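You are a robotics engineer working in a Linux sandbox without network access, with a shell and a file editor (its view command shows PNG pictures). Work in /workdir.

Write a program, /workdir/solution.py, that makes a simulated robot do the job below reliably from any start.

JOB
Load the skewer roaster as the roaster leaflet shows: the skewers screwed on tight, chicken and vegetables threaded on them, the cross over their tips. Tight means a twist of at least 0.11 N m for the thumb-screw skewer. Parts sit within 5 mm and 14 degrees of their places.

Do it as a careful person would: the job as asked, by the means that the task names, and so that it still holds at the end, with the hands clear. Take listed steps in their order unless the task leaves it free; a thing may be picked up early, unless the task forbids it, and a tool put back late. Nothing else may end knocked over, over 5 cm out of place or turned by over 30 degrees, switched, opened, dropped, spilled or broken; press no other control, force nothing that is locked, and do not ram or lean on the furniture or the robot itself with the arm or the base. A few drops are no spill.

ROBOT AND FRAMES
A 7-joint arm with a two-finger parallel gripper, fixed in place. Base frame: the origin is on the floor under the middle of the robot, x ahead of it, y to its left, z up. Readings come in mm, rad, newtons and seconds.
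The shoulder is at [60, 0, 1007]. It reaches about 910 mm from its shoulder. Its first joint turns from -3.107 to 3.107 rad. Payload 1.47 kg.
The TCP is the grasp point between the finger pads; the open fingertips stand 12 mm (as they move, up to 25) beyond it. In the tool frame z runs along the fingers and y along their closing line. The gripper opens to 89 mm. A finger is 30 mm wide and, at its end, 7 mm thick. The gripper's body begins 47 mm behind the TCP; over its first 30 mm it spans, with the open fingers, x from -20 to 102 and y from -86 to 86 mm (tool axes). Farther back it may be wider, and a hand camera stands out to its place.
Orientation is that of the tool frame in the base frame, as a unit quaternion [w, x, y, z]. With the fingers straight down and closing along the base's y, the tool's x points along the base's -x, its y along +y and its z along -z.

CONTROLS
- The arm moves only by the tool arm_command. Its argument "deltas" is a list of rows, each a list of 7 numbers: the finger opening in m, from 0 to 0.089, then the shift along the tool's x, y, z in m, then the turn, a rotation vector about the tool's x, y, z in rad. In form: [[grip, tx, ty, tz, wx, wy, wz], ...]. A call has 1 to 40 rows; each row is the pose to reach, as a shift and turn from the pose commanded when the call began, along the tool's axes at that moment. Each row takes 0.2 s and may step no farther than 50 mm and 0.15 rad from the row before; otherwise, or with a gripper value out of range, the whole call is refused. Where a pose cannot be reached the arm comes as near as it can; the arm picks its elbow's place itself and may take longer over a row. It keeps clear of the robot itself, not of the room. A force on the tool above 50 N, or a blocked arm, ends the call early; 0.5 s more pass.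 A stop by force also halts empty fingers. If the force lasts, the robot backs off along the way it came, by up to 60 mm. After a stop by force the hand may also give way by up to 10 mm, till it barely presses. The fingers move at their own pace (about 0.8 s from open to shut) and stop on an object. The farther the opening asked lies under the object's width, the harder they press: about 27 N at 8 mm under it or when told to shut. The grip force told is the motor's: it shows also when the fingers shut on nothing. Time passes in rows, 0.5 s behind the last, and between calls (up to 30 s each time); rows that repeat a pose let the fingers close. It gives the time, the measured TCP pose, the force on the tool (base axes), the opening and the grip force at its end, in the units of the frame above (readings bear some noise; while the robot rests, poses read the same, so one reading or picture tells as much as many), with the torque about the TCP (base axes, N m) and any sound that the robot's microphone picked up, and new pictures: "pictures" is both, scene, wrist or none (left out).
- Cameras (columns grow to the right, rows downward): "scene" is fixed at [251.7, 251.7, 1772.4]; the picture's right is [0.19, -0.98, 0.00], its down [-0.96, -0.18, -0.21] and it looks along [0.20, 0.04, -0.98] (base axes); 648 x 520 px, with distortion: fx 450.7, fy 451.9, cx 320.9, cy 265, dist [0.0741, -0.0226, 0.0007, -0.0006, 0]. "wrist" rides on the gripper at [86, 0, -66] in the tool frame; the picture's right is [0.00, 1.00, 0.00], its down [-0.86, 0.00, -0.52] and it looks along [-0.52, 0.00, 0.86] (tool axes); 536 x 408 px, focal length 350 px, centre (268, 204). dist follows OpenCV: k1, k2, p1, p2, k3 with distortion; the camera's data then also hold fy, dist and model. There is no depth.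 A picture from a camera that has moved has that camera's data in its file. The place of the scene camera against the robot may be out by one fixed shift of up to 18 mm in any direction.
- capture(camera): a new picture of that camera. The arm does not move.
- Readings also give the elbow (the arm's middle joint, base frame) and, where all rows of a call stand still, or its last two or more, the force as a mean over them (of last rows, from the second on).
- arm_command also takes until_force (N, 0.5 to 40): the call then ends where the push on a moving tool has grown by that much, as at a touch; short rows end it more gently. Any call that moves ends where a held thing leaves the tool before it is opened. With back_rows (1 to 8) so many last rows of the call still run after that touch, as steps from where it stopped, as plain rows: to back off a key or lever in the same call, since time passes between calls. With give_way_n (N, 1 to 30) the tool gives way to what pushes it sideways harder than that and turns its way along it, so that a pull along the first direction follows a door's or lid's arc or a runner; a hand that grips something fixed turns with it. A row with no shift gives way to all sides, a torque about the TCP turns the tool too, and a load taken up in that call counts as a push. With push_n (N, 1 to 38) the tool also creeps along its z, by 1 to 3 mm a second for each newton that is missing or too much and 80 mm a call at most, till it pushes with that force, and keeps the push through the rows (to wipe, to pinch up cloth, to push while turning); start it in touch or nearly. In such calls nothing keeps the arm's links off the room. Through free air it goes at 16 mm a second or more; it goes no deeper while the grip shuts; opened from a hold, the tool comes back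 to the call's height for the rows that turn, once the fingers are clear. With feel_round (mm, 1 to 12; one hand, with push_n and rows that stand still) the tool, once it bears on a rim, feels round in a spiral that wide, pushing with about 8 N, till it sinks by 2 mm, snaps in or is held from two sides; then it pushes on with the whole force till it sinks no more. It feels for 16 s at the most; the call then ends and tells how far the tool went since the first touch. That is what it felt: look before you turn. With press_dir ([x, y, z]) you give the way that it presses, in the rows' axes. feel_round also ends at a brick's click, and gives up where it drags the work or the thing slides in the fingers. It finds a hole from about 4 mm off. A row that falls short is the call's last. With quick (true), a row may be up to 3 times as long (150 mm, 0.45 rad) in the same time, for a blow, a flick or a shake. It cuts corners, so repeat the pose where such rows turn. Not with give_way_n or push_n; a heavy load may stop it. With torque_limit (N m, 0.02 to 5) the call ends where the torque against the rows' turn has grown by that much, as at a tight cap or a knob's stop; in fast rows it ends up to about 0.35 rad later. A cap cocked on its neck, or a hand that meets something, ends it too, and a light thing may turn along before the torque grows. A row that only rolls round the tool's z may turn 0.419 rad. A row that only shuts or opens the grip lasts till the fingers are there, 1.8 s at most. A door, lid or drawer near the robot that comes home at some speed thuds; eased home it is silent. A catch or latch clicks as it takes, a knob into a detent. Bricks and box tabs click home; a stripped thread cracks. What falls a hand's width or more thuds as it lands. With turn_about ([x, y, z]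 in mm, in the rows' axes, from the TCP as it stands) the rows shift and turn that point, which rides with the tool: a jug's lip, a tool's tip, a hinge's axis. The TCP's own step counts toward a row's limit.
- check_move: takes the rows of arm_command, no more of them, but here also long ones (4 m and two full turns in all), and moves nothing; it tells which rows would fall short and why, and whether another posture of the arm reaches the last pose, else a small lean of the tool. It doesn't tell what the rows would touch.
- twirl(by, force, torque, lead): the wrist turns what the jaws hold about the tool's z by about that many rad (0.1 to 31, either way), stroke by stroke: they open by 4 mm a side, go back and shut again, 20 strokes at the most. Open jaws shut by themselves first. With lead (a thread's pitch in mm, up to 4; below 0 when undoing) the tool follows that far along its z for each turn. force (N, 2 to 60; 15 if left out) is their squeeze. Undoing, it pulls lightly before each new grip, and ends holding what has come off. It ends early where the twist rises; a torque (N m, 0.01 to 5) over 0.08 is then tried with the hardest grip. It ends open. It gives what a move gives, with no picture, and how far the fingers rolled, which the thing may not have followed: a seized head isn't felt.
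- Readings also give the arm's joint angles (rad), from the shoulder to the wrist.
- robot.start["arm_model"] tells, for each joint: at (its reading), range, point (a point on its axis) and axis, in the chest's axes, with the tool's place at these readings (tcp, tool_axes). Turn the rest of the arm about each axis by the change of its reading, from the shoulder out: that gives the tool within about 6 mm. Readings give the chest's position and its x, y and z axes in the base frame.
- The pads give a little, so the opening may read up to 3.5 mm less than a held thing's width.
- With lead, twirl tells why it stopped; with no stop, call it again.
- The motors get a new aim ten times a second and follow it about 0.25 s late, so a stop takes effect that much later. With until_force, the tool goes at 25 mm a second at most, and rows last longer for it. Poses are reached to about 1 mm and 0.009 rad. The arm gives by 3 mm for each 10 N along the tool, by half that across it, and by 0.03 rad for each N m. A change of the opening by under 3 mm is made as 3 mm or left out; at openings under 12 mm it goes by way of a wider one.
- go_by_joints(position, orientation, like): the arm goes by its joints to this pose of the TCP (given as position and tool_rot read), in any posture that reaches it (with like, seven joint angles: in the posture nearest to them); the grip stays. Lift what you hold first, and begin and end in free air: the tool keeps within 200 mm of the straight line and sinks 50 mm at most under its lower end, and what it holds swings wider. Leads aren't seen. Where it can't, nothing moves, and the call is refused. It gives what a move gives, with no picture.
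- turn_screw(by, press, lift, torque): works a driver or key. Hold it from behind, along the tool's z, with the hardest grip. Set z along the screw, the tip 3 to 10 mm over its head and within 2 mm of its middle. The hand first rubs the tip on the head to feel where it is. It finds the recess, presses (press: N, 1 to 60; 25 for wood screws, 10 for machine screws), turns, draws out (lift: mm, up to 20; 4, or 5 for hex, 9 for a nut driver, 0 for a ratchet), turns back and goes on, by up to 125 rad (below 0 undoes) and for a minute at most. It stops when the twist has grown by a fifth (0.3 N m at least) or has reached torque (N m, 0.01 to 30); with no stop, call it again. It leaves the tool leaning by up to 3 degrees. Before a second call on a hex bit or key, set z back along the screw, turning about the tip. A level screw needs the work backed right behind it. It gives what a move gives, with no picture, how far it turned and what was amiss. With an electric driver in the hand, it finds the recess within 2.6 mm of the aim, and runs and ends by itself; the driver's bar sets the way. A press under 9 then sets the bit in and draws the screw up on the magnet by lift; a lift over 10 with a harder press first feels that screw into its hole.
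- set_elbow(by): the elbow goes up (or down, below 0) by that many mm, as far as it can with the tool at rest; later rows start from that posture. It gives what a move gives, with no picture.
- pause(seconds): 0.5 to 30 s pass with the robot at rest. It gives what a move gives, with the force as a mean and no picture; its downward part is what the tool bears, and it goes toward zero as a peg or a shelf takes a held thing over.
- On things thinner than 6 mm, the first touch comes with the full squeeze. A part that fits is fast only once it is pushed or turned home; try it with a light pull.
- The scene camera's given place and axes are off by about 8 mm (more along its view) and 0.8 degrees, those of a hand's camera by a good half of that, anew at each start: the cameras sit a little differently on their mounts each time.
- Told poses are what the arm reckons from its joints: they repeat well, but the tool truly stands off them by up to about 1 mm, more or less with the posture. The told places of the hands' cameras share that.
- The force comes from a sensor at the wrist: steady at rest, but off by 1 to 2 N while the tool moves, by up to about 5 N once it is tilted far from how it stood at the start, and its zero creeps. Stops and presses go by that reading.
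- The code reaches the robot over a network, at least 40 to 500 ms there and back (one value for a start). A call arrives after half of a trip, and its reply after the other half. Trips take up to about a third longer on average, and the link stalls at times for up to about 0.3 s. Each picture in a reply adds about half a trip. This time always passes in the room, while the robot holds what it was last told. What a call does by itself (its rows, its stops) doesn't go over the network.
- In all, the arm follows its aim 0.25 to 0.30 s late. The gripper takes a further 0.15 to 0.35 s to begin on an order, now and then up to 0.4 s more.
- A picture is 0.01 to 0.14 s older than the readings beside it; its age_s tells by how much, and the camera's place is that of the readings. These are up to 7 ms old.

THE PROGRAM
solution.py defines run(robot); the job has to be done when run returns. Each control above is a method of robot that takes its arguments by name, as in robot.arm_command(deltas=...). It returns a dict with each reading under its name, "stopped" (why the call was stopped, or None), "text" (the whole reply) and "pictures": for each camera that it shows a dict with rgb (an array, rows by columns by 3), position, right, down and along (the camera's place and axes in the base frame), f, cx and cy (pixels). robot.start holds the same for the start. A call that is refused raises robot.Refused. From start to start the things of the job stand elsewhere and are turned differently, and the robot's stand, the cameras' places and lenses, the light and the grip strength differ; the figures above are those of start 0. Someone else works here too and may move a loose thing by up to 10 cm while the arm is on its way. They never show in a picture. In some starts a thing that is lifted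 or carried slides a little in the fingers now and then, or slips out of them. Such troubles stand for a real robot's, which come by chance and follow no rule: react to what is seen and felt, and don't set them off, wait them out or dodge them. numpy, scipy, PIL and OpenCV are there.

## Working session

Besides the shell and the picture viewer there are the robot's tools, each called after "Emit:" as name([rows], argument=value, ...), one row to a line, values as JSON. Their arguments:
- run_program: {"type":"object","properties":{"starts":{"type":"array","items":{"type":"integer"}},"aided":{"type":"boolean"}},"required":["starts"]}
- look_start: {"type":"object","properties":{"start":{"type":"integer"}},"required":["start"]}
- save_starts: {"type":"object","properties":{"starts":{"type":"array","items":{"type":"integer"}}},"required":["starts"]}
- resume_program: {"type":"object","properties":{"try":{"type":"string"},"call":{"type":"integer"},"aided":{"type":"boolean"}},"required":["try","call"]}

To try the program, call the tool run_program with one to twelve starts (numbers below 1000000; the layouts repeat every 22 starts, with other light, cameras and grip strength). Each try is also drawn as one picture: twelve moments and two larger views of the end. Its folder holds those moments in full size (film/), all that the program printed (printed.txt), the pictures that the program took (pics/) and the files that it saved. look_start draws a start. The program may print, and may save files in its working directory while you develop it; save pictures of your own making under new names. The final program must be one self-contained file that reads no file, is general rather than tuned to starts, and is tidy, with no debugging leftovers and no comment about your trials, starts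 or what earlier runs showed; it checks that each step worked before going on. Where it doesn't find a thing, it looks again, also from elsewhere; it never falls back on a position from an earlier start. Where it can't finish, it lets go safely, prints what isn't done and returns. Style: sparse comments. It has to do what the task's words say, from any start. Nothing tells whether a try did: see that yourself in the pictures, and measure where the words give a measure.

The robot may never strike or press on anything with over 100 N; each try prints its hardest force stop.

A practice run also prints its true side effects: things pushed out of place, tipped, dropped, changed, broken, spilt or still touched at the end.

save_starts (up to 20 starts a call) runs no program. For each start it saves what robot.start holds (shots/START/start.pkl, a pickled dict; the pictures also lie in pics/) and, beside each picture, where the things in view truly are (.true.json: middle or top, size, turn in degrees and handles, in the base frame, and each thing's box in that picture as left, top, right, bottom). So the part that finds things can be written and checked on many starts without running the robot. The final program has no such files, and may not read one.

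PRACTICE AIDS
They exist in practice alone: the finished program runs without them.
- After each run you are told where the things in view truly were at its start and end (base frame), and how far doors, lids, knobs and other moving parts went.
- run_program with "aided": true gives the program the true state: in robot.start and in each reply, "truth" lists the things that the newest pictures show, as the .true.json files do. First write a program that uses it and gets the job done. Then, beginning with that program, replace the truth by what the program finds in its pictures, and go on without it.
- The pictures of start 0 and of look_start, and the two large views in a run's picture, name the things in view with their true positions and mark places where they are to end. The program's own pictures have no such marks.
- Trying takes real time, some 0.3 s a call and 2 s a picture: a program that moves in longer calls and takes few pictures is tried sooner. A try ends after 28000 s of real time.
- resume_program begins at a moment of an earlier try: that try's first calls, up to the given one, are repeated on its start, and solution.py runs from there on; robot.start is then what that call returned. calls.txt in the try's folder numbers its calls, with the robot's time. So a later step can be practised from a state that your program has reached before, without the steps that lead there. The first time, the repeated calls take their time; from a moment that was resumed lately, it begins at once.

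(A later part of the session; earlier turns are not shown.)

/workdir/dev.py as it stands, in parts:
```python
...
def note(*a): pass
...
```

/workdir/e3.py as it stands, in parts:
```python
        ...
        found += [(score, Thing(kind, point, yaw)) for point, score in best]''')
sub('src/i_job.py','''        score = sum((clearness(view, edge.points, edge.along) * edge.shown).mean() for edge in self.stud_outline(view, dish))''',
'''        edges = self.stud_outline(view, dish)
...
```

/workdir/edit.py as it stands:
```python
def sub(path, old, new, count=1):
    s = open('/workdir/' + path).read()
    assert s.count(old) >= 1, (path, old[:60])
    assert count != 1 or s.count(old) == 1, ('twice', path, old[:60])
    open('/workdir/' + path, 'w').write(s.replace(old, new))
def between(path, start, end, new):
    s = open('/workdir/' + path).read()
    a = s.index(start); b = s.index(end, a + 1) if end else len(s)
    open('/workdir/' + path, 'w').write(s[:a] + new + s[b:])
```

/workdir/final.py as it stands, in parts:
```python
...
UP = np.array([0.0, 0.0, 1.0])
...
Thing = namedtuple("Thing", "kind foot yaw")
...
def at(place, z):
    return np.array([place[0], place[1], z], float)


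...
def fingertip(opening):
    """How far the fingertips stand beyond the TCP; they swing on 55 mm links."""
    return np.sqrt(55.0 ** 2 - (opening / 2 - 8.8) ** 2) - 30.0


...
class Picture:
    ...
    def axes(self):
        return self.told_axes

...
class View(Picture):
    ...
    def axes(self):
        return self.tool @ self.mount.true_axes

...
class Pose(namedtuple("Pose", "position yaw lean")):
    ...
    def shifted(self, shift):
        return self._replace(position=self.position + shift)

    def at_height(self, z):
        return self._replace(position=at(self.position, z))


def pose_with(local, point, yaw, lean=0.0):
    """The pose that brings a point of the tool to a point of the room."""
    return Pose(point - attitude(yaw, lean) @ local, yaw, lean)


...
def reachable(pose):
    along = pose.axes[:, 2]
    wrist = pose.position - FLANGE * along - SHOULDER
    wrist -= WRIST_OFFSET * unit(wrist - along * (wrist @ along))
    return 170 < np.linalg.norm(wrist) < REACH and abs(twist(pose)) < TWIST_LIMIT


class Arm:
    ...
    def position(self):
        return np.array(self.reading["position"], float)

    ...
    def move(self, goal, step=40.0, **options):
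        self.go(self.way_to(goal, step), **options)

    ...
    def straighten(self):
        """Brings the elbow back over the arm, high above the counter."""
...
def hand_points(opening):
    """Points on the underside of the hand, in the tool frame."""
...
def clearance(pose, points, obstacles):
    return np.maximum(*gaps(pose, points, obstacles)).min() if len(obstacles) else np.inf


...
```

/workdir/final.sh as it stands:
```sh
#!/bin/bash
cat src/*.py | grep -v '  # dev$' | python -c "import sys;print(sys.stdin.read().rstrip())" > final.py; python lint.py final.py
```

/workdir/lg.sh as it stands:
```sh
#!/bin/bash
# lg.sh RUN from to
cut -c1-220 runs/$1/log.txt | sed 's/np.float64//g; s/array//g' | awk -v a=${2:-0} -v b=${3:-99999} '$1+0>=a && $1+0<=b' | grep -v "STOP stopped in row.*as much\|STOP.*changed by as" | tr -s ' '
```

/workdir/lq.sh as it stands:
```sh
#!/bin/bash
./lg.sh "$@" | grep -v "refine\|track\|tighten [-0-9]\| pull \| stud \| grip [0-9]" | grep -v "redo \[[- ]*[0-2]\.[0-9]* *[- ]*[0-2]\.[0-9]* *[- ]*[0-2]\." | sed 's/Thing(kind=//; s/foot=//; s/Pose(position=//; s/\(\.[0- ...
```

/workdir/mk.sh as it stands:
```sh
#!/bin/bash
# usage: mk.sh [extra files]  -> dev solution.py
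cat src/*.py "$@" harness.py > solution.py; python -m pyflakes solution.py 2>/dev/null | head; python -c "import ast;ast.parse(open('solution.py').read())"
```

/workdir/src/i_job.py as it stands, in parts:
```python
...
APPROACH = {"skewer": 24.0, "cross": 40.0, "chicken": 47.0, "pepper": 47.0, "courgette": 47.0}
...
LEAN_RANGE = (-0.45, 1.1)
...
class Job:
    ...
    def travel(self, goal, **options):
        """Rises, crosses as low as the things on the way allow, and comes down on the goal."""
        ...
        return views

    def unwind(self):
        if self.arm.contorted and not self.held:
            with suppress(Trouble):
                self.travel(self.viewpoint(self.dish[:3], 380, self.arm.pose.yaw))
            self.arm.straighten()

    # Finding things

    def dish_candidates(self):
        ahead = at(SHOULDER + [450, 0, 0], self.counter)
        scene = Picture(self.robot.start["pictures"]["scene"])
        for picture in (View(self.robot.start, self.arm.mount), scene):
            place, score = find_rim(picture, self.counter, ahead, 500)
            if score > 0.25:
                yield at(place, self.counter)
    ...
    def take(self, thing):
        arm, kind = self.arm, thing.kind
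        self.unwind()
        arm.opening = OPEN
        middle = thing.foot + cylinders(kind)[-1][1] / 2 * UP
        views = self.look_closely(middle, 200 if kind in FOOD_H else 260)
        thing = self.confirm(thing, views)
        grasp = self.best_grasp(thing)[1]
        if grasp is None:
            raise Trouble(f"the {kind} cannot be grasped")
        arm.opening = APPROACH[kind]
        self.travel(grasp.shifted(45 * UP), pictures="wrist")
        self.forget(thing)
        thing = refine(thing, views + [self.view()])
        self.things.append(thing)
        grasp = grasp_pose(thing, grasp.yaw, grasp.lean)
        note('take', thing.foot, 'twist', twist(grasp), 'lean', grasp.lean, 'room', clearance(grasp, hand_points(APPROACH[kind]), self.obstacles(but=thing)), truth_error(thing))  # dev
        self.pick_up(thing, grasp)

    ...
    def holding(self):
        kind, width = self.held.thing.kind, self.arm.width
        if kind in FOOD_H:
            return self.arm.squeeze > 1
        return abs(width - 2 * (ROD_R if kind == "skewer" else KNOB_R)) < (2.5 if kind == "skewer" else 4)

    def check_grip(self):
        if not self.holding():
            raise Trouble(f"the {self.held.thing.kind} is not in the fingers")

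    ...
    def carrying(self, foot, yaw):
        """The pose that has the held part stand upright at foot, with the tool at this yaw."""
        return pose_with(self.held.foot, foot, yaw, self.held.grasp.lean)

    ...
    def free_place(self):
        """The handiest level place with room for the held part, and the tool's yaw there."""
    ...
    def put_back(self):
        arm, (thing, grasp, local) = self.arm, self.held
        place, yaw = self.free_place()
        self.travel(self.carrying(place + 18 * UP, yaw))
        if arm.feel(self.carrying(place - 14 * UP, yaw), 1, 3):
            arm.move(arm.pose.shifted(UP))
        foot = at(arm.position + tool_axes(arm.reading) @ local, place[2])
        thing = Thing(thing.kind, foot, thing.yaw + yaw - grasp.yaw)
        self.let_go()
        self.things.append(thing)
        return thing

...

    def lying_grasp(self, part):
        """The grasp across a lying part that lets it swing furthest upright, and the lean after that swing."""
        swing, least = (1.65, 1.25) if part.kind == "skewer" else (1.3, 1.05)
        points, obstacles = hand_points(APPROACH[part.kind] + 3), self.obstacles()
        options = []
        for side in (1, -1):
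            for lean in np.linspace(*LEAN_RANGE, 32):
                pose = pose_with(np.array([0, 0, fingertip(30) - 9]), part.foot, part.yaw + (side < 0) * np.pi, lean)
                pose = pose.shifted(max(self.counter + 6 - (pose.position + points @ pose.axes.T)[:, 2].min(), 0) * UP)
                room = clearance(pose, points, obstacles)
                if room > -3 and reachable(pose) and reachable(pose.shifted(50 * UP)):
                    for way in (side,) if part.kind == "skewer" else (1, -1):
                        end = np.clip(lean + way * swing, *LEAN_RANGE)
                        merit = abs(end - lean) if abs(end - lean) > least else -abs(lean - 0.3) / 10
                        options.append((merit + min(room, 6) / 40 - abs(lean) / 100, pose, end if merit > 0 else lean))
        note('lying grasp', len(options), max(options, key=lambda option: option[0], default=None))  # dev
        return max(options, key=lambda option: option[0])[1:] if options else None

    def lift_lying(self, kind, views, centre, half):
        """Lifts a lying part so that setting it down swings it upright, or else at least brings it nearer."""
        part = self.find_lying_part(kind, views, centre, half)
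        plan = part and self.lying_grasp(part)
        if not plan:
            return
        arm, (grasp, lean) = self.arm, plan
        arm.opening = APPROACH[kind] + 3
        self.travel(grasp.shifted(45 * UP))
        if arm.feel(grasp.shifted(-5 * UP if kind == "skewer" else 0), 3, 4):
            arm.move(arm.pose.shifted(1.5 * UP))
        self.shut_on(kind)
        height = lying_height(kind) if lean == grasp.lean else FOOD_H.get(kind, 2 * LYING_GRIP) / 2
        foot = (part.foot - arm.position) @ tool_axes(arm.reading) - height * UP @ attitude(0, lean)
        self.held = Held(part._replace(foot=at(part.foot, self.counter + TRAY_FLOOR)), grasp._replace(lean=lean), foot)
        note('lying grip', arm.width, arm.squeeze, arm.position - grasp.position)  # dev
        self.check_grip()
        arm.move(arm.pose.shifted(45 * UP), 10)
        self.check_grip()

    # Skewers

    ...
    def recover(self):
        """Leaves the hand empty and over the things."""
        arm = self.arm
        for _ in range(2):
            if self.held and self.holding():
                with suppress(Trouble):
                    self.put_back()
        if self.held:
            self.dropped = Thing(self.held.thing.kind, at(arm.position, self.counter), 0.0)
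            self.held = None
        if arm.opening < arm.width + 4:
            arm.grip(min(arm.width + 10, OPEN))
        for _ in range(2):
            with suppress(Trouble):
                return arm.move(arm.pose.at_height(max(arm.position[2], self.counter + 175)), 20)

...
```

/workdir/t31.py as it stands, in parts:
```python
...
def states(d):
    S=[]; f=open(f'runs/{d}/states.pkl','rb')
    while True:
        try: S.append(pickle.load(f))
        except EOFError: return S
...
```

```bash
cd /workdir; ./lq.sh 026_start81 540 700 | grep -v redo | sed "s/\['.*//" | head -60; for r in 80 83 86 87 76; do echo $r; grep -c . runs/026_start$r/log.txt; ./lq.sh 026_start$r | grep "TROUBLE\|leaning\|lying g\| cross \[" | grep -v "fake drop"| cut -c1-130; done
```

```text
549 take [416.68 -23.18 744.01] twist -0.05 lean 0.0 room 28.21 ERR [0.68 0.82 0.01] -41
555 FAKE drop courgette
555 TROUBLE fake drop
558 == thread 1 courgette
564 dish again [ 0. -0.07 0.29 0. ] 0.88 [-0.01 0.02 -0.01 0.02]
568 survey [ 404.5 -158.2 739.42] 
568 lying 0.98 'courgette', ([391.38, -96.93, 760.42]), yaw=(2.40))
572 lying close 0.90 'courgette', ([ 393.42, -102.13, 760.42]), yaw=(2.40))
572 lying grasp 0 None
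577 take [343.19 -34.08 742.92] twist -0.00 lean 0.0 room 29.05 ERR [ 0.19 0.92 -1.08] -16
588 down [ 0.02 -0.06 0.21] lowest -4.0 twist -0.02
591 == thread 2 pepper
594 take [553.12 -33.95 743.25] twist 0.11 lean 0.0 room 21.29 ERR [ 0.12 1.05 -0.75] 3
603 down [-0.16 -0.29 -0.3 ] lowest -4.0 twist 0.67
606 == thread 3 courgette
610 survey [468.74 73.1 739.42] 
610 lying 0.91 'courgette', ([ 392.89, -100.81, 760.42]), yaw=(2.40))
614 lying close 0.90 'courgette', ([ 392.89, -100.81, 760.42]), yaw=(2.40))
614 lying grasp 0 None
618 survey [ 413.57 -504.27 739.42] 
618 lying 0.09 'courgette', ([ 522.32, -404.27, 760.42]), yaw=(0.0))
622 survey [675.96 83.19 739.42] 
622 lying 0.16 'courgette', ([407.61, -91.07, 760.42]), yaw=(2.93))
626 survey [ 615.12 -553.42 739.42] 
626 lying 0.32 'courgette', ([ 558.46, -542.44, 760.42]), yaw=(3.03))
630 survey [403.43 232.83 739.42] 
630 lying 0.11 'courgette', ([387.78, 41.72, 760.42]), yaw=(0.83))
638 survey [ 319.18 -648.74 739.42] 
638 lying 0.14 'courgette', ([ 154.42, -796.25, 760.42]), yaw=(2.19))
642 survey [ 381.43 -209.88 739.42] 
642 lying 0.95 'courgette', ([391.49, -97.83, 760.42]), yaw=(2.40))
645 lying close 0.90 'courgette', ([ 393.44, -101.26, 760.42]), yaw=(2.40))
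645 lying grasp 0 None
645 TROUBLE no courgette was found within reach
647 END calls 647 sim 1917.4 cpu 262.83
80
282
106 TROUBLE the arm was stopped: stopped in row 15: the held thing left the tool; the commanded pose is now the measured one
634 cross [ 0.55 0.37 0.21 -0. ] [0.01 0. ] 0.87 0.46
83
307
46 TROUBLE the skewer is not where it was
202 leaning Fit(x=([588.99, 95.29, 745.85, -0.15, -0.14]), support=(0.95), seen=np.int64(223)) 0.95
362 TROUBLE the chicken has moved
666 cross [ 0.73 -0.09 -0.09 -0. ] [-0.01 0.01] 0.89 0.39
86
312
38 leaning Fit(x=([462.32, 60.74, 743.4 , 0. , 0. ]), support=(0.91), seen=np.int64(206)) 0.62
38 leaning Fit(x=([462.32, 60.69, 743.33, 0. , 0. ]), support=(0.91), seen=np.int64(206)) 0.68
41 lying grasp 34 ((0.03), ([531.1 , 134.5 , 773.92]), yaw=(5.49), lean=(0.35)), (0.35))
65 lying grasp 32 ((1.69), ([403.8 , 309.66, 774.34]), yaw=(0.68), lean=(-0.45)), (1.1))
600 TROUBLE the arm was stopped: stopped in row 16: the held thing left the tool; the commanded pose is now the measured one
615 lying grasp 50 ((1.36), ([376.22, 437.86, 771.64]), yaw=(5.44), lean=(0.85)), (-0.44))
679 cross [-0.43 0.12 0.7 -0. ] [0. 0.] 0.90 0.43
87
283
360 lying grasp 4 ((-0.09), ([447.9 , 114.98, 774.38]), yaw=(2.19), lean=(0.5)), (0.5))
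380 lying grasp 64 ((1.44), ([417.93, 191.24, 775.99]), yaw=(0.52), lean=(-0.2)), (1.1))
451 TROUBLE the pepper is not where it was
631 cross [-0.16 -0.32 0.64 -0.01] [0. 0.] 0.90 0.49
76
316
40 TROUBLE the thread does not catch
265 TROUBLE the nut does not meet the stud
287 TROUBLE the skewer is not where it was
307 leaning Fit(x=([620.69, 3.43, 748.94, 0.06, 0.46]), support=(0.55), seen=np.int64(200)) 0.75
307 leaning Fit(x=([606.89, -93.04, 743.24, -0.46, 0.19]), support=(0.41), seen=np.int64(217)) 0.74
307 leaning Fit(x=([595. , -79.71, 745.8 , -0.47, 0.2 ]), support=(0.43), seen=np.int64(183)) 0.75
307 leaning Fit(x=([ 631.42, -115.03, 748.87, -0.41, 0.23]), support=(0.39), seen=np.int64(219)) 0.62
307 leaning Fit(x=([623.93, 2.38, 742.95, 0.03, 0.23]), support=(0.59), seen=np.int64(213)) 0.76
307 leaning Fit(x=([606.29, -94.19, 739.93, -0.48, 0.16]), support=(0.45), seen=np.int64(218)) 0.74
307 leaning Fit(x=([593.19, -81.79, 739.19, -0.43, 0.23]), support=(0.43), seen=np.int64(198)) 0.77
307 leaning Fit(x=([ 613.75, -104.94, 736.24, -0.5 , 0.15]), support=(0.43), seen=np.int64(220)) 0.65
307 leaning Fit(x=([ 626.87, -116.68, 738.44, -0.5 , 0.19]), support=(0.47), seen=np.int64(220)) 0.63
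310 lying grasp 30 ((1.59), ([669.03, 1.65, 773.85]), yaw=(0.05), lean=(-0.35)), (1.1))
362 TROUBLE the thread does not catch
649 cross [-0.33 -0.05 0.32 -0. ] [-0. 0.01] 0.91 0.56
```

```bash
cd /workdir; cat > e4.py <<'EOF'
from edit import *
between('src/i_job.py','    def unwind(self)','    # Finding things','''    def unwind(self):
        """Brings a contorted arm back to its plain posture; a flipped wrist rises best with a lean."""
        arm = self.arm
        if arm.contorted:
            with suppress(Trouble):
                self.travel(Pose(at(arm.position, self.counter + 320), arm.pose.yaw, max(arm.pose.lean, 0.5)))
            arm.straighten()

''')
between('src/i_job.py','    def lying_grasp(self','    def lift_lying','''    def lying_grasp(self, part):
        """The grasp across a lying part that lets it swing furthest upright, and the lean after that swing."""
        swing, least = (1.65, 1.25) if part.kind == "skewer" else (1.3, 1.05)
        points, obstacles = hand_points(APPROACH[part.kind] + 3), self.obstacles()
        options = []
        for side, skew, off_centre, lean in product((1, -1), (0, -0.2, 0.2), (0, -9, 9), np.linspace(*LEAN_RANGE, 32)):
            yaw = part.yaw + (side < 0) * np.pi + skew
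            pose = pose_with(np.array([off_centre, 0, fingertip(30) - 9]), part.foot, yaw, lean)
            pose = pose.shifted(max(self.counter + 6 - (pose.position + points @ pose.axes.T)[:, 2].min(), 0) * UP)
            room = clearance(pose, points, obstacles)
            if room > -3 and reachable(pose) and reachable(pose.shifted(50 * UP)):
                ease = min(room, 6) / 40 - abs(lean) / 100 - abs(skew) - abs(off_centre) / 45
                for way in (side,) if part.kind == "skewer" else (1, -1):
                    end = np.clip(lean + way * swing, *LEAN_RANGE)
                    if abs(end - lean) > least:
                        options.append((ease + abs(end - lean), pose, end))
                options.append((ease - abs(lean - 0.3) / 10, pose, lean))
        note('lying grasp', len(options), max(options, key=lambda option: option[0], default=None))  # dev
        return max(options, key=lambda option: option[0])[1:] if options else None

    def rear_up(self, pose):
        """Goes high over a pose with little lean, where the hand can turn without flipping the wrist."""
        high = Pose(at(pose.position, self.counter + 190), pose.yaw, min(pose.lean, 0.2))
        if pose.lean > 0.5 and reachable(high):
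            self.travel(high)
        self.unwind()

''')
sub('src/i_job.py','''        arm.opening = APPROACH[kind] + 3
        self.travel(grasp.shifted(45 * UP))''','''        arm.opening = APPROACH[kind] + 3
        self.rear_up(grasp)
        self.travel(grasp.shifted(45 * UP))''')
sub('src/i_job.py','''        arm.move(arm.pose.shifted(45 * UP), 10)
        self.check_grip()
''','''        arm.move(arm.pose.shifted(45 * UP), 10)
        self.rear_up(grasp)
        self.check_grip()
''')
sub('src/i_job.py','''        place, yaw = self.free_place()
        self.travel(self.carrying(place + 18 * UP, yaw))''','''        place, yaw = self.free_place()
        self.rear_up(self.carrying(place, yaw))
        self.travel(self.carrying(place + 18 * UP, yaw))''')
sub('src/i_job.py','''        self.things.append(thing)
        return thing''','''        self.things.append(thing)
        self.rear_up(arm.pose)
        return thing''')
sub('src/i_job.py','''        for _ in range(2):
            if self.held and self.holding():
                with suppress(Trouble):
                    self.put_back()''','''        for _ in range(2):
            if self.held and self.holding():
                self.unwind()
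                with suppress(Trouble):
                    self.put_back()''')
sub('src/i_job.py','''        for _ in range(2):
            with suppress(Trouble):
                return arm.move(arm.pose.at_height(max(arm.position[2], self.counter + 175)), 20)
''','''        for _ in range(2):
            with suppress(Trouble):
                arm.move(arm.pose.at_height(max(arm.position[2], self.counter + 175)), 20)
                break
        self.unwind()
''')
# move rear_up next to unwind
s=open('/workdir/src/i_job.py').read()
a=s.index('    def rear_up'); b=s.index('    def lift_lying'); blk=s[a:b]; s=s[:a]+s[b:]
s=s.replace('    # Finding things',blk+'    # Finding things'); open('/workdir/src/i_job.py','w').write(s)
EOF
python e4.py; ./final.sh; cat > t39.py <<'EOF'
import dev
from dev import *
from t31 import states
dev.note=print
d='026_start81'; st=[s for s in states(d) if s[0]<572][-1]
job=Job.__new__(Job); vars(job).update(st[3]); job.things=[Thing(*t) for t in job.things]
t=time.time(); job.lying_grasp(Thing('courgette',np.array([393.4,-102.1,760.4]),2.40)); print(time.time()-t)
EOF
python t39.py
```

```text
unused globals ['run']
unused methods [] unused attrs ['bright']
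unknown self. {'lean', 'yaw', '_replace'}
long []
lying grasp 75 (np.float64(1.1385867078046505), Pose(position=array([391.57, -99.59, 775.74]), yaw=2.1999999999999997, lean=np.float64(-0.2)), np.float64(1.1))
0.8115668296813965
```

```bash
cd /workdir; ./mk.sh exp_inj.py; python lint.py solution.py | head -2; cp -r src bak/src_027
```

```text
unused globals ['restore']
unused local run {'take'}
```

Emit:
run_program(starts=[79,81,84,85,88,89,90,91,92,93], aided=true)

```text
start 79: the program ran to its end; ended at 1680 s after 603 calls; force stops 0; side effects: none; picture: runs/027_start79/film.png
truly, at the start (base frame, mm): spiced chicken chunk middle [263.0, 614.0, 754.0], turned 71.0 degrees; spiced chicken chunk middle [440.0, 575.0, 754.0], turned -127.0 degrees; red pepper chunk middle [362.0, 672.0, 748.0], turned -84.0 degrees; spiced chicken chunk middle [132.0, 398.0, 758.0], turned -104.0 degrees; spiced chicken chunk middle [327.0, 441.0, 758.0], turned 91.0 degrees; courgette round middle [317.0, 338.0, 752.0], turned -25.0 degrees; spiced chicken chunk middle [307.0, 561.0, 758.0], turned 29.0 degrees; spiced chicken chunk middle [264.0, 391.0, 758.0], turned 45.0 degrees; courgette round middle [267.0, 288.0, 752.0], turned -5.0 degrees; spiced chicken chunk middle [122.0, 485.0, 754.0], turned -179.0 degrees; spiced chicken chunk middle [196.0, 344.0, 758.0], turned 43.0 degrees; red pepper chunk middle [366.0, 387.0, 752.0], turned 15.0 degrees; top cross middle [659.0, 117.0, 761.0], turned -167.0 degrees; thumb-screw skewer middle [525.0, 8.0, 800.0], turned -46.0 degrees; thumb-screw skewer middle [594.0, -64.0, 800.0], turned -46.0 degrees; thumb-screw skewer middle [574.0, 55.0, 800.0], turned -46.0 degrees
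truly, at the end (base frame, mm): spiced chicken chunk middle [414.0, 231.0, 827.0], turned 44.0 degrees; spiced chicken chunk middle [473.0, 288.0, 827.0], turned 136.0 degrees; red pepper chunk middle [471.0, 175.0, 805.0], turned -139.0 degrees; spiced chicken chunk middle [471.0, 174.0, 783.0], turned -131.0 degrees; spiced chicken chunk middle [527.0, 230.0, 783.0], turned 45.0 degrees; courgette round middle [528.0, 231.0, 805.0], turned -30.0 degrees; spiced chicken chunk middle [527.0, 230.0, 827.0], turned 50.0 degrees; spiced chicken chunk middle [472.0, 287.0, 783.0], turned 51.0 degrees; courgette round middle [415.0, 231.0, 805.0], turned -69.0 degrees; spiced chicken chunk middle [471.0, 174.0, 827.0], turned 137.0 degrees; spiced chicken chunk middle [414.0, 231.0, 783.0], turned 43.0 degrees; red pepper chunk middle [471.0, 287.0, 805.0], turned 46.0 degrees; top cross middle [470.0, 229.0, 858.0], turned -136.0 degrees; thumb-screw skewer middle [415.0, 231.0, 807.0], turned 131.0 degrees; thumb-screw skewer middle [470.0, 174.0, 807.0], turned 120.0 degrees; thumb-screw skewer middle [472.0, 287.0, 807.0], turned -177.0 degrees
done

start 81: the program ran to its end; ended at 2235 s after 879 calls; force stops 0; side effects: none; picture: runs/027_start81/film.png
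truly, at the start (base frame, mm): spiced chicken chunk middle [553.0, 115.0, 758.0], turned -90.0 degrees; spiced chicken chunk middle [662.0, 69.0, 754.0], turned -143.0 degrees; red pepper chunk middle [553.0, -35.0, 752.0], turned -90.0 degrees; spiced chicken chunk middle [483.0, 115.0, 758.0], turned -65.0 degrees; spiced chicken chunk middle [483.0, 40.0, 758.0], turned -25.0 degrees; courgette round middle [415.0, -24.0, 752.0], turned 86.0 degrees; spiced chicken chunk middle [412.0, 203.0, 754.0], turned 52.0 degrees; spiced chicken chunk middle [413.0, 40.0, 758.0], turned 0.0 degrees; courgette round middle [343.0, -35.0, 752.0], turned -50.0 degrees; spiced chicken chunk middle [424.0, 128.0, 758.0], turned -8.0 degrees; spiced chicken chunk middle [341.0, 51.0, 758.0], turned -69.0 degrees; red pepper chunk middle [496.0, -57.0, 752.0], turned 166.0 degrees; top cross middle [497.0, -486.0, 761.0], turned -95.0 degrees; thumb-screw skewer middle [330.0, -420.0, 800.0], turned -95.0 degrees; thumb-screw skewer middle [320.0, -520.0, 800.0], turned -95.0 degrees; thumb-screw skewer middle [397.0, -426.0, 800.0], turned -95.0 degrees
truly, at the end (base frame, mm): spiced chicken chunk middle [487.0, -179.0, 827.0], turned -89.0 degrees; spiced chicken chunk middle [406.0, -259.0, 827.0], turned 175.0 degrees; red pepper chunk middle [407.0, -259.0, 805.0], turned -91.0 degrees; spiced chicken chunk middle [487.0, -259.0, 783.0], turned -92.0 degrees; spiced chicken chunk middle [487.0, -181.0, 783.0], turned -4.0 degrees; courgette round middle [408.0, -179.0, 805.0], turned 62.0 degrees; spiced chicken chunk middle [487.0, -259.0, 827.0], turned 1.0 degrees; spiced chicken chunk middle [407.0, -259.0, 783.0], turned 9.0 degrees; courgette round middle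 [487.0, -259.0, 805.0], turned -62.0 degrees; spiced chicken chunk middle [407.0, -179.0, 827.0], turned 7.0 degrees; spiced chicken chunk middle [407.0, -180.0, 783.0], turned -93.0 degrees; red pepper chunk middle [487.0, -179.0, 805.0], turned 91.0 degrees; top cross middle [447.0, -218.0, 858.0], turned -90.0 degrees; thumb-screw skewer middle [407.0, -180.0, 807.0], turned 76.0 degrees; thumb-screw skewer middle [407.0, -260.0, 807.0], turned 69.0 degrees; thumb-screw skewer middle [487.0, -180.0, 807.0], turned -168.0 degrees
done

start 84: the program ran to its end; ended at 1777 s after 677 calls; force stops 1, the hardest at 61 N; side effects: none; picture: runs/027_start84/film.png
truly, at the start (base frame, mm): spiced chicken chunk middle [507.0, 204.0, 754.0], turned 7.0 degrees; spiced chicken chunk middle [658.0, 147.0, 754.0], turned -43.0 degrees; red pepper chunk middle [553.0, -35.0, 752.0], turned -90.0 degrees; spiced chicken chunk middle [561.0, 124.0, 758.0], turned -114.0 degrees; spiced chicken chunk middle [483.0, 40.0, 758.0], turned -25.0 degrees; courgette round middle [413.0, -35.0, 752.0], turned -70.0 degrees; spiced chicken chunk middle [401.0, 109.0, 758.0], turned -174.0 degrees; spiced chicken chunk middle [413.0, 40.0, 758.0], turned 0.0 degrees; courgette round middle [343.0, -35.0, 752.0], turned -50.0 degrees; spiced chicken chunk middle [491.0, 138.0, 758.0], turned 58.0 degrees; spiced chicken chunk middle [343.0, 40.0, 758.0], turned 25.0 degrees; red pepper chunk middle [483.0, -35.0, 752.0], turned -30.0 degrees; top cross middle [496.0, -467.0, 761.0], turned -92.0 degrees; thumb-screw skewer middle [325.0, -412.0, 800.0], turned -92.0 degrees; thumb-screw skewer middle [322.0, -511.0, 800.0], turned -92.0 degrees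; thumb-screw skewer middle [393.0, -414.0, 800.0], turned -92.0 degrees
truly, at the end (base frame, mm): spiced chicken chunk middle [408.0, -260.0, 827.0], turned 0.0 degrees; spiced chicken chunk middle [488.0, -260.0, 827.0], turned 179.0 degrees; red pepper chunk middle [408.0, -260.0, 805.0], turned -88.0 degrees; spiced chicken chunk middle [409.0, -180.0, 827.0], turned -90.0 degrees; spiced chicken chunk middle [408.0, -180.0, 783.0], turned 2.0 degrees; courgette round middle [408.0, -180.0, 805.0], turned -106.0 degrees; spiced chicken chunk middle [488.0, -260.0, 783.0], turned 177.0 degrees; spiced chicken chunk middle [488.0, -180.0, 783.0], turned 1.0 degrees; courgette round middle [488.0, -260.0, 805.0], turned -102.0 degrees; spiced chicken chunk middle [488.0, -180.0, 827.0], turned 1.0 degrees; spiced chicken chunk middle [408.0, -259.0, 783.0], turned -6.0 degrees; red pepper chunk middle [488.0, -181.0, 805.0], turned -1.0 degrees; top cross middle [448.0, -219.0, 858.0], turned -90.0 degrees; thumb-screw skewer middle [408.0, -180.0, 807.0], turned 89.0 degrees; thumb-screw skewer middle [408.0, -260.0, 807.0], turned 110.0 degrees; thumb-screw skewer middle [488.0, -180.0, 807.0], turned -164.0 degrees
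done

start 85: the program ran to its end; ended at 1863 s after 670 calls; force stops 0; side effects: none; picture: runs/027_start85/film.png
truly, at the start (base frame, mm): spiced chicken chunk middle [202.0, 585.0, 758.0], turned 152.0 degrees; spiced chicken chunk middle [363.0, 631.0, 758.0], turned -5.0 degrees; red pepper chunk middle [416.0, 578.0, 752.0], turned -45.0 degrees; spiced chicken chunk middle [272.0, 641.0, 758.0], turned 40.0 degrees; spiced chicken chunk middle [313.0, 582.0, 758.0], turned 20.0 degrees; courgette round middle [317.0, 479.0, 752.0], turned -25.0 degrees; spiced chicken chunk middle [226.0, 727.0, 754.0], turned -64.0 degrees; spiced chicken chunk middle [248.0, 523.0, 758.0], turned -9.0 degrees; courgette round middle [261.0, 422.0, 752.0], turned 94.0 degrees; spiced chicken chunk middle [88.0, 577.0, 754.0], turned -29.0 degrees; spiced chicken chunk middle [208.0, 468.0, 758.0], turned -167.0 degrees; red pepper chunk middle [366.0, 529.0, 752.0], turned 15.0 degrees; top cross middle [677.0, 252.0, 761.0], turned -44.0 degrees; thumb-screw skewer middle [521.0, 161.0, 800.0], turned -44.0 degrees; thumb-screw skewer middle [594.0, 92.0, 800.0], turned -44.0 degrees; thumb-screw skewer middle [568.0, 210.0, 800.0], turned -44.0 degrees
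truly, at the end (base frame, mm): spiced chicken chunk middle [473.0, 429.0, 827.0], turned 134.0 degrees; spiced chicken chunk middle [415.0, 373.0, 783.0], turned -48.0 degrees; red pepper chunk middle [472.0, 316.0, 805.0], turned -47.0 degrees; spiced chicken chunk middle [471.0, 317.0, 783.0], turned 48.0 degrees; spiced chicken chunk middle [472.0, 430.0, 783.0], turned -50.0 degrees; courgette round middle [528.0, 372.0, 805.0], turned -39.0 degrees; spiced chicken chunk middle [470.0, 317.0, 827.0], turned -130.0 degrees; spiced chicken chunk middle [528.0, 372.0, 783.0], turned -42.0 degrees; courgette round middle [416.0, 373.0, 805.0], turned 70.0 degrees; spiced chicken chunk middle [415.0, 373.0, 827.0], turned -44.0 degrees; spiced chicken chunk middle [528.0, 372.0, 827.0], turned 133.0 degrees; red pepper chunk middle [473.0, 429.0, 805.0], turned -44.0 degrees; top cross middle [471.0, 373.0, 858.0], turned -47.0 degrees; thumb-screw skewer middle [415.0, 373.0, 807.0], turned 129.0 degrees; thumb-screw skewer middle [471.0, 316.0, 807.0], turned 39.0 degrees; thumb-screw skewer middle [472.0, 429.0, 807.0], turned -105.0 degrees
done

start 88: the program ran to its end; ended at 1665 s after 603 calls; force stops 0; side effects: none; picture: runs/027_start88/film.png
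truly, at the start (base frame, mm): spiced chicken chunk middle [354.0, 585.0, 758.0], turned -64.0 degrees; spiced chicken chunk middle [513.0, 624.0, 754.0], turned -115.0 degrees; red pepper chunk middle [486.0, 508.0, 752.0], turned -45.0 degrees; spiced chicken chunk middle [199.0, 541.0, 754.0], turned 166.0 degrees; spiced chicken chunk middle [384.0, 511.0, 758.0], turned 20.0 degrees; courgette round middle [387.0, 409.0, 752.0], turned -25.0 degrees; spiced chicken chunk middle [291.0, 559.0, 758.0], turned 75.0 degrees; spiced chicken chunk middle [334.0, 462.0, 758.0], turned 45.0 degrees; courgette round middle [338.0, 359.0, 752.0], turned -5.0 degrees; spiced chicken chunk middle [232.0, 465.0, 758.0], turned 30.0 degrees; spiced chicken chunk middle [285.0, 429.0, 758.0], turned -19.0 degrees; red pepper chunk middle [453.0, 452.0, 752.0], turned 130.0 degrees; top cross middle [758.0, 157.0, 761.0], turned -41.0 degrees; thumb-screw skewer middle [608.0, 58.0, 800.0], turned -41.0 degrees; thumb-screw skewer middle [684.0, -7.0, 800.0], turned -41.0 degrees; thumb-screw skewer middle [652.0, 109.0, 800.0], turned -41.0 degrees
truly, at the end (base frame, mm): spiced chicken chunk middle [599.0, 302.0, 783.0], turned -46.0 degrees; spiced chicken chunk middle [599.0, 301.0, 827.0], turned -135.0 degrees; red pepper chunk middle [543.0, 246.0, 805.0], turned -134.0 degrees; spiced chicken chunk middle [543.0, 246.0, 827.0], turned 128.0 degrees; spiced chicken chunk middle [486.0, 302.0, 783.0], turned 39.0 degrees; courgette round middle [486.0, 303.0, 805.0], turned 54.0 degrees; spiced chicken chunk middle [543.0, 360.0, 827.0], turned 47.0 degrees; spiced chicken chunk middle [543.0, 359.0, 783.0], turned 50.0 degrees; courgette round middle [600.0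, 303.0, 805.0], turned -10.0 degrees; spiced chicken chunk middle [486.0, 303.0, 827.0], turned 45.0 degrees; spiced chicken chunk middle [542.0, 246.0, 783.0], turned 48.0 degrees; red pepper chunk middle [543.0, 359.0, 805.0], turned 132.0 degrees; top cross middle [543.0, 302.0, 858.0], turned -46.0 degrees; thumb-screw skewer middle [486.0, 303.0, 807.0], turned 138.0 degrees; thumb-screw skewer middle [542.0, 246.0, 807.0], turned 129.0 degrees; thumb-screw skewer middle [542.0, 359.0, 807.0], turned -164.0 degrees
done

start 89: the program ran to its end; ended at 2067 s after 706 calls; force stops 0; side effects: none; picture: runs/027_start89/film.png
truly, at the start (base frame, mm): spiced chicken chunk middle [553.0, 165.0, 758.0], turned -90.0 degrees; spiced chicken chunk middle [553.0, 90.0, 758.0], turned -50.0 degrees; red pepper chunk middle [717.0, 200.0, 748.0], turned -103.0 degrees; spiced chicken chunk middle [620.0, 106.0, 754.0], turned 162.0 degrees; spiced chicken chunk middle [483.0, 90.0, 758.0], turned -25.0 degrees; courgette round middle [411.0, 35.0, 752.0], turned 7.0 degrees; spiced chicken chunk middle [405.0, 245.0, 754.0], turned -81.0 degrees; spiced chicken chunk middle [413.0, 90.0, 758.0], turned 0.0 degrees; courgette round middle [323.0, 17.0, 752.0], turned 66.0 degrees; spiced chicken chunk middle [343.0, 192.0, 758.0], turned -115.0 degrees; spiced chicken chunk middle [343.0, 90.0, 758.0], turned 25.0 degrees; red pepper chunk middle [483.0, 0.0, 752.0], turned -79.0 degrees; top cross middle [506.0, -425.0, 761.0], turned -94.0 degrees; thumb-screw skewer middle [337.0, -362.0, 800.0], turned -94.0 degrees; thumb-screw skewer middle [330.0, -462.0, 800.0], turned -94.0 degrees; thumb-screw skewer middle [405.0, -367.0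, 800.0], turned -94.0 degrees
truly, at the end (base frame, mm): spiced chicken chunk middle [409.0, -130.0, 827.0], turned -91.0 degrees; spiced chicken chunk middle [408.0, -210.0, 783.0], turned -95.0 degrees; red pepper chunk middle [409.0, -210.0, 805.0], turned -92.0 degrees; spiced chicken chunk middle [488.0, -131.0, 827.0], turned 89.0 degrees; spiced chicken chunk middle [489.0, -130.0, 783.0], turned 3.0 degrees; courgette round middle [409.0, -131.0, 805.0], turned -54.0 degrees; spiced chicken chunk middle [488.0, -211.0, 827.0], turned -88.0 degrees; spiced chicken chunk middle [489.0, -210.0, 783.0], turned -85.0 degrees; courgette round middle [489.0, -210.0, 805.0], turned 21.0 degrees; spiced chicken chunk middle [409.0, -210.0, 827.0], turned 179.0 degrees; spiced chicken chunk middle [408.0, -130.0, 783.0], turned -7.0 degrees; red pepper chunk middle [489.0, -131.0, 805.0], turned -92.0 degrees; top cross middle [448.0, -170.0, 858.0], turned -91.0 degrees; thumb-screw skewer middle [409.0, -130.0, 807.0], turned 89.0 degrees; thumb-screw skewer middle [408.0, -210.0, 807.0], turned 78.0 degrees; thumb-screw skewer middle [489.0, -130.0, 807.0], turned -178.0 degrees
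done

start 90: the program ran to its end; ended at 1630 s after 641 calls; force stops 0; side effects: none; picture: runs/027_start90/film.png
truly, at the start (base frame, mm): spiced chicken chunk middle [472.0, 513.0, 758.0], turned 26.0 degrees; spiced chicken chunk middle [570.0, 598.0, 754.0], turned 91.0 degrees; red pepper chunk middle [557.0, 437.0, 752.0], turned -45.0 degrees; spiced chicken chunk middle [341.0, 447.0, 758.0], turned -165.0 degrees; spiced chicken chunk middle [455.0, 441.0, 758.0], turned 20.0 degrees; courgette round middle [458.0, 338.0, 752.0], turned -25.0 degrees; spiced chicken chunk middle [320.0, 525.0, 754.0], turned -159.0 degrees; spiced chicken chunk middle [405.0, 391.0, 758.0], turned 45.0 degrees; courgette round middle [409.0, 288.0, 752.0], turned -5.0 degrees; spiced chicken chunk middle [303.0, 395.0, 758.0], turned 30.0 degrees; spiced chicken chunk middle [356.0, 342.0, 758.0], turned 70.0 degrees; red pepper chunk middle [508.0, 387.0, 752.0], turned 15.0 degrees; top cross middle [832.0, 104.0, 761.0], turned -47.0 degrees; thumb-screw skewer middle [672.0, 22.0, 800.0], turned -47.0 degrees; thumb-screw skewer middle [740.0, -51.0, 800.0], turned -47.0 degrees; thumb-screw skewer middle [721.0, 68.0, 800.0], turned -47.0 degrees
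truly, at the end (base frame, mm): spiced chicken chunk middle [668.0, 230.0, 783.0], turned 48.0 degrees; spiced chicken chunk middle [668.0, 229.0, 827.0], turned 43.0 degrees; red pepper chunk middle [611.0, 173.0, 805.0], turned -43.0 degrees; spiced chicken chunk middle [555.0, 231.0, 827.0], turned -135.0 degrees; spiced chicken chunk middle [555.0, 230.0, 783.0], turned -49.0 degrees; courgette round middle [669.0, 230.0, 805.0], turned 41.0 degrees; spiced chicken chunk middle [611.0, 173.0, 827.0], turned -134.0 degrees; spiced chicken chunk middle [612.0, 286.0, 783.0], turned 49.0 degrees; courgette round middle [556.0, 230.0, 805.0], turned -26.0 degrees; spiced chicken chunk middle [613.0, 286.0, 827.0], turned 45.0 degrees; spiced chicken chunk middle [611.0, 173.0, 783.0], turned 47.0 degrees; red pepper chunk middle [612.0, 286.0, 805.0], turned 46.0 degrees; top cross middle [611.0, 230.0, 858.0], turned -46.0 degrees; thumb-screw skewer middle [612.0, 286.0, 807.0], turned 123.0 degrees; thumb-screw skewer middle [668.0, 230.0, 807.0], turned 145.0 degrees; thumb-screw skewer middle [555.0, 230.0, 807.0], turned -115.0 degrees
done

start 91: the program ran to its end; ended at 1781 s after 652 calls; force stops 0; side effects: none; picture: runs/027_start91/film.png
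truly, at the start (base frame, mm): spiced chicken chunk middle [273.0, 567.0, 758.0], turned -43.0 degrees; spiced chicken chunk middle [328.0, 516.0, 758.0], turned -3.0 degrees; red pepper chunk middle [383.0, 465.0, 752.0], turned -43.0 degrees; spiced chicken chunk middle [148.0, 419.0, 758.0], turned -103.0 degrees; spiced chicken chunk middle [281.0, 464.0, 758.0], turned 22.0 degrees; courgette round middle [289.0, 362.0, 752.0], turned -23.0 degrees; spiced chicken chunk middle [228.0, 657.0, 754.0], turned -87.0 degrees; spiced chicken chunk middle [233.0, 413.0, 758.0], turned 47.0 degrees; courgette round middle [241.0, 311.0, 752.0], turned -3.0 degrees; spiced chicken chunk middle [73.0, 499.0, 754.0], turned -101.0 degrees; spiced chicken chunk middle [186.0, 361.0, 758.0], turned 72.0 degrees; red pepper chunk middle [338.0, 427.0, 752.0], turned -6.0 degrees; top cross middle [657.0, 114.0, 761.0], turned -49.0 degrees; thumb-screw skewer middle [494.0, 37.0, 800.0], turned -49.0 degrees; thumb-screw skewer middle [560.0, -38.0, 800.0], turned -49.0 degrees; thumb-screw skewer middle [545.0, 82.0, 800.0], turned -49.0 degrees
truly, at the end (base frame, mm): spiced chicken chunk middle [436.0, 324.0, 827.0], turned -45.0 degrees; spiced chicken chunk middle [435.0, 211.0, 783.0], turned -139.0 degrees; red pepper chunk middle [436.0, 325.0, 805.0], turned -47.0 degrees; spiced chicken chunk middle [379.0, 268.0, 783.0], turned -138.0 degrees; spiced chicken chunk middle [436.0, 324.0, 783.0], turned 44.0 degrees; courgette round middle [379.0, 268.0, 805.0], turned -142.0 degrees; spiced chicken chunk middle [435.0, 211.0, 827.0], turned -132.0 degrees; spiced chicken chunk middle [492.0, 267.0, 783.0], turned 55.0 degrees; courgette round middle [492.0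, 268.0, 805.0], turned -20.0 degrees; spiced chicken chunk middle [379.0, 268.0, 827.0], turned -137.0 degrees; spiced chicken chunk middle [492.0, 267.0, 827.0], turned -46.0 degrees; red pepper chunk middle [435.0, 211.0, 805.0], turned -45.0 degrees; top cross middle [436.0, 268.0, 858.0], turned -45.0 degrees; thumb-screw skewer middle [379.0, 267.0, 807.0], turned 136.0 degrees; thumb-screw skewer middle [492.0, 267.0, 807.0], turned 130.0 degrees; thumb-screw skewer middle [435.0, 324.0, 807.0], turned 148.0 degrees
done

start 92: the program ran to its end; ended at 1633 s after 633 calls; force stops 0; side effects: none; picture: runs/027_start92/film.png
truly, at the start (base frame, mm): spiced chicken chunk middle [597.0, 250.0, 754.0], turned 118.0 degrees; spiced chicken chunk middle [681.0, 113.0, 754.0], turned 73.0 degrees; red pepper chunk middle [538.0, 72.0, 752.0], turned 118.0 degrees; spiced chicken chunk middle [534.0, 165.0, 758.0], turned 6.0 degrees; spiced chicken chunk middle [475.0, 81.0, 758.0], turned -25.0 degrees; courgette round middle [405.0, 6.0, 752.0], turned -70.0 degrees; spiced chicken chunk middle [468.0, 249.0, 754.0], turned 27.0 degrees; spiced chicken chunk middle [405.0, 81.0, 758.0], turned 0.0 degrees; courgette round middle [335.0, 6.0, 752.0], turned -50.0 degrees; spiced chicken chunk middle [413.0, 144.0, 758.0], turned -83.0 degrees; spiced chicken chunk middle [335.0, 81.0, 758.0], turned 25.0 degrees; red pepper chunk middle [475.0, 6.0, 752.0], turned -30.0 degrees; top cross middle [488.0, -446.0, 761.0], turned 94.0 degrees; thumb-screw skewer middle [329.0, -355.0, 800.0], turned -93.0 degrees; thumb-screw skewer middle [325.0, -455.0, 800.0], turned -93.0 degrees; thumb-screw skewer middle [397.0, -359.0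, 800.0], turned -93.0 degrees
truly, at the end (base frame, mm): spiced chicken chunk middle [489.0, -209.0, 827.0], turned 88.0 degrees; spiced chicken chunk middle [408.0, -129.0, 827.0], turned 91.0 degrees; red pepper chunk middle [408.0, -209.0, 805.0], turned 86.0 degrees; spiced chicken chunk middle [488.0, -209.0, 783.0], turned 5.0 degrees; spiced chicken chunk middle [489.0, -129.0, 783.0], turned 5.0 degrees; courgette round middle [409.0, -129.0, 805.0], turned 147.0 degrees; spiced chicken chunk middle [409.0, -209.0, 827.0], turned 1.0 degrees; spiced chicken chunk middle [409.0, -129.0, 783.0], turned -82.0 degrees; courgette round middle [488.0, -209.0, 805.0], turned -135.0 degrees; spiced chicken chunk middle [409.0, -208.0, 783.0], turned -95.0 degrees; spiced chicken chunk middle [488.0, -130.0, 827.0], turned 88.0 degrees; red pepper chunk middle [489.0, -129.0, 805.0], turned -90.0 degrees; top cross middle [448.0, -169.0, 858.0], turned 90.0 degrees; thumb-screw skewer middle [408.0, -129.0, 807.0], turned 84.0 degrees; thumb-screw skewer middle [408.0, -209.0, 807.0], turned 70.0 degrees; thumb-screw skewer middle [488.0, -129.0, 807.0], turned 100.0 degrees
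done

start 93: the program ran to its end; ended at 1760 s after 628 calls; force stops 0; side effects: none; picture: runs/027_start93/film.png
truly, at the start (base frame, mm): spiced chicken chunk middle [123.0, 621.0, 754.0], turned 171.0 degrees; spiced chicken chunk middle [287.0, 546.0, 758.0], turned -6.0 degrees; red pepper chunk middle [339.0, 492.0, 752.0], turned -46.0 degrees; spiced chicken chunk middle [184.0, 676.0, 754.0], turned -47.0 degrees; spiced chicken chunk middle [237.0, 497.0, 758.0], turned 19.0 degrees; courgette round middle [238.0, 394.0, 752.0], turned -26.0 degrees; spiced chicken chunk middle [10.0, 505.0, 754.0], turned -170.0 degrees; spiced chicken chunk middle [186.0, 448.0, 758.0], turned 44.0 degrees; courgette round middle [182.0, 325.0, 752.0], turned 6.0 degrees; spiced chicken chunk middle [66.0, 552.0, 754.0], turned -144.0 degrees; spiced chicken chunk middle [136.0, 400.0, 758.0], turned 69.0 degrees; red pepper chunk middle [308.0, 445.0, 752.0], turned -152.0 degrees; top cross middle [582.0, 192.0, 761.0], turned 131.0 degrees; thumb-screw skewer middle [462.0, 65.0, 800.0], turned -40.0 degrees; thumb-screw skewer middle [539.0, 1.0, 800.0], turned -40.0 degrees; thumb-screw skewer middle [506.0, 117.0, 800.0], turned -40.0 degrees
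truly, at the end (base frame, mm): spiced chicken chunk middle [399.0, 244.0, 783.0], turned 136.0 degrees; spiced chicken chunk middle [457.0, 300.0, 827.0], turned -136.0 degrees; red pepper chunk middle [399.0, 245.0, 805.0], turned -134.0 degrees; spiced chicken chunk middle [400.0, 245.0, 827.0], turned -45.0 degrees; spiced chicken chunk middle [456.0, 301.0, 783.0], turned -45.0 degrees; courgette round middle [456.0, 301.0, 805.0], turned -97.0 degrees; spiced chicken chunk middle [343.0, 302.0, 827.0], turned 137.0 degrees; spiced chicken chunk middle [400.0, 357.0, 783.0], turned 49.0 degrees; courgette round middle [344.0, 302.0, 805.0], turned -46.0 degrees; spiced chicken chunk middle [401.0, 357.0, 827.0], turned 132.0 degrees; spiced chicken chunk middle [343.0, 302.0, 783.0], turned 44.0 degrees; red pepper chunk middle [400.0, 358.0, 805.0], turned -132.0 degrees; top cross middle [400.0, 301.0, 858.0], turned 135.0 degrees; thumb-screw skewer middle [400.0, 358.0, 807.0], turned 136.0 degrees; thumb-screw skewer middle [457.0, 301.0, 807.0], turned 140.0 degrees; thumb-screw skewer middle [343.0, 301.0, 807.0], turned 150.0 degrees
done
```

```bash
cd /workdir; for r in 79 81 84 85 88 89 90 91 92 93; do echo $r; ./lq.sh 027_start$r | grep "TROUBLE\|blocked\|above 50\|exceed" | grep -v "fake drop"| cut -c1-130; done; grep -n "STOP" runs/027_start84/log.txt | grep -v "changed by\|as much" | head
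```

```text
79
483 TROUBLE the courgette is not where it was
81
262 TROUBLE the arm was stopped: stopped in row 16: the held thing left the tool; the commanded pose is now the measured one
283 TROUBLE the arm was stopped: stopped in row 5: the held thing left the tool; the commanded pose is now the measured one
740 TROUBLE the arm was stopped: stopped in row 5: the held thing left the tool; the commanded pose is now the measured one
819 TROUBLE the arm was stopped: stopped in row 5: the held thing left the tool; the commanded pose is now the measured one
837 TROUBLE the arm was stopped: stopped in row 5: the held thing left the tool; the commanded pose is now the measured one
84
81 TROUBLE the thread does not catch
95 TROUBLE the skewer is not where it was
335 TROUBLE the arm was stopped: stopped in row 3: the force on the tool passed its limit at 61 N (the readings are from after the
637 TROUBLE the arm was stopped: stopped in row 7: the held thing left the tool; the commanded pose is now the measured one
85
283 TROUBLE the thread does not catch
566 TROUBLE the arm was stopped: stopped in row 9: the held thing left the tool; the commanded pose is now the measured one
88
89
516 blocked 0 [ 1.07 0.13 -5.67]
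521 TROUBLE the pepper does not go down over the tip
579 TROUBLE the arm was stopped: stopped in row 11: the held thing left the tool; the commanded pose is now the measured one
90
495 TROUBLE the fingers do not get down round the courgette
91
555 TROUBLE the arm was stopped: stopped in row 14: the held thing left the tool; the commanded pose is now the measured one
92
587 TROUBLE the arm was stopped: stopped in row 7: the held thing left the tool; the commanded pose is now the measured one
93
534 TROUBLE the arm was stopped: stopped in row 15: the held thing left the tool; the commanded pose is now the measured one
570 TROUBLE the arm was stopped: stopped in row 8: the held thing left the tool; the commanded pose is now the measured one
143:335 STOP stopped in row 3: the force on the tool passed its limit at 61 N (the 
308:637 STOP stopped in row 7: the held thing left the tool; the commanded pose is 
```

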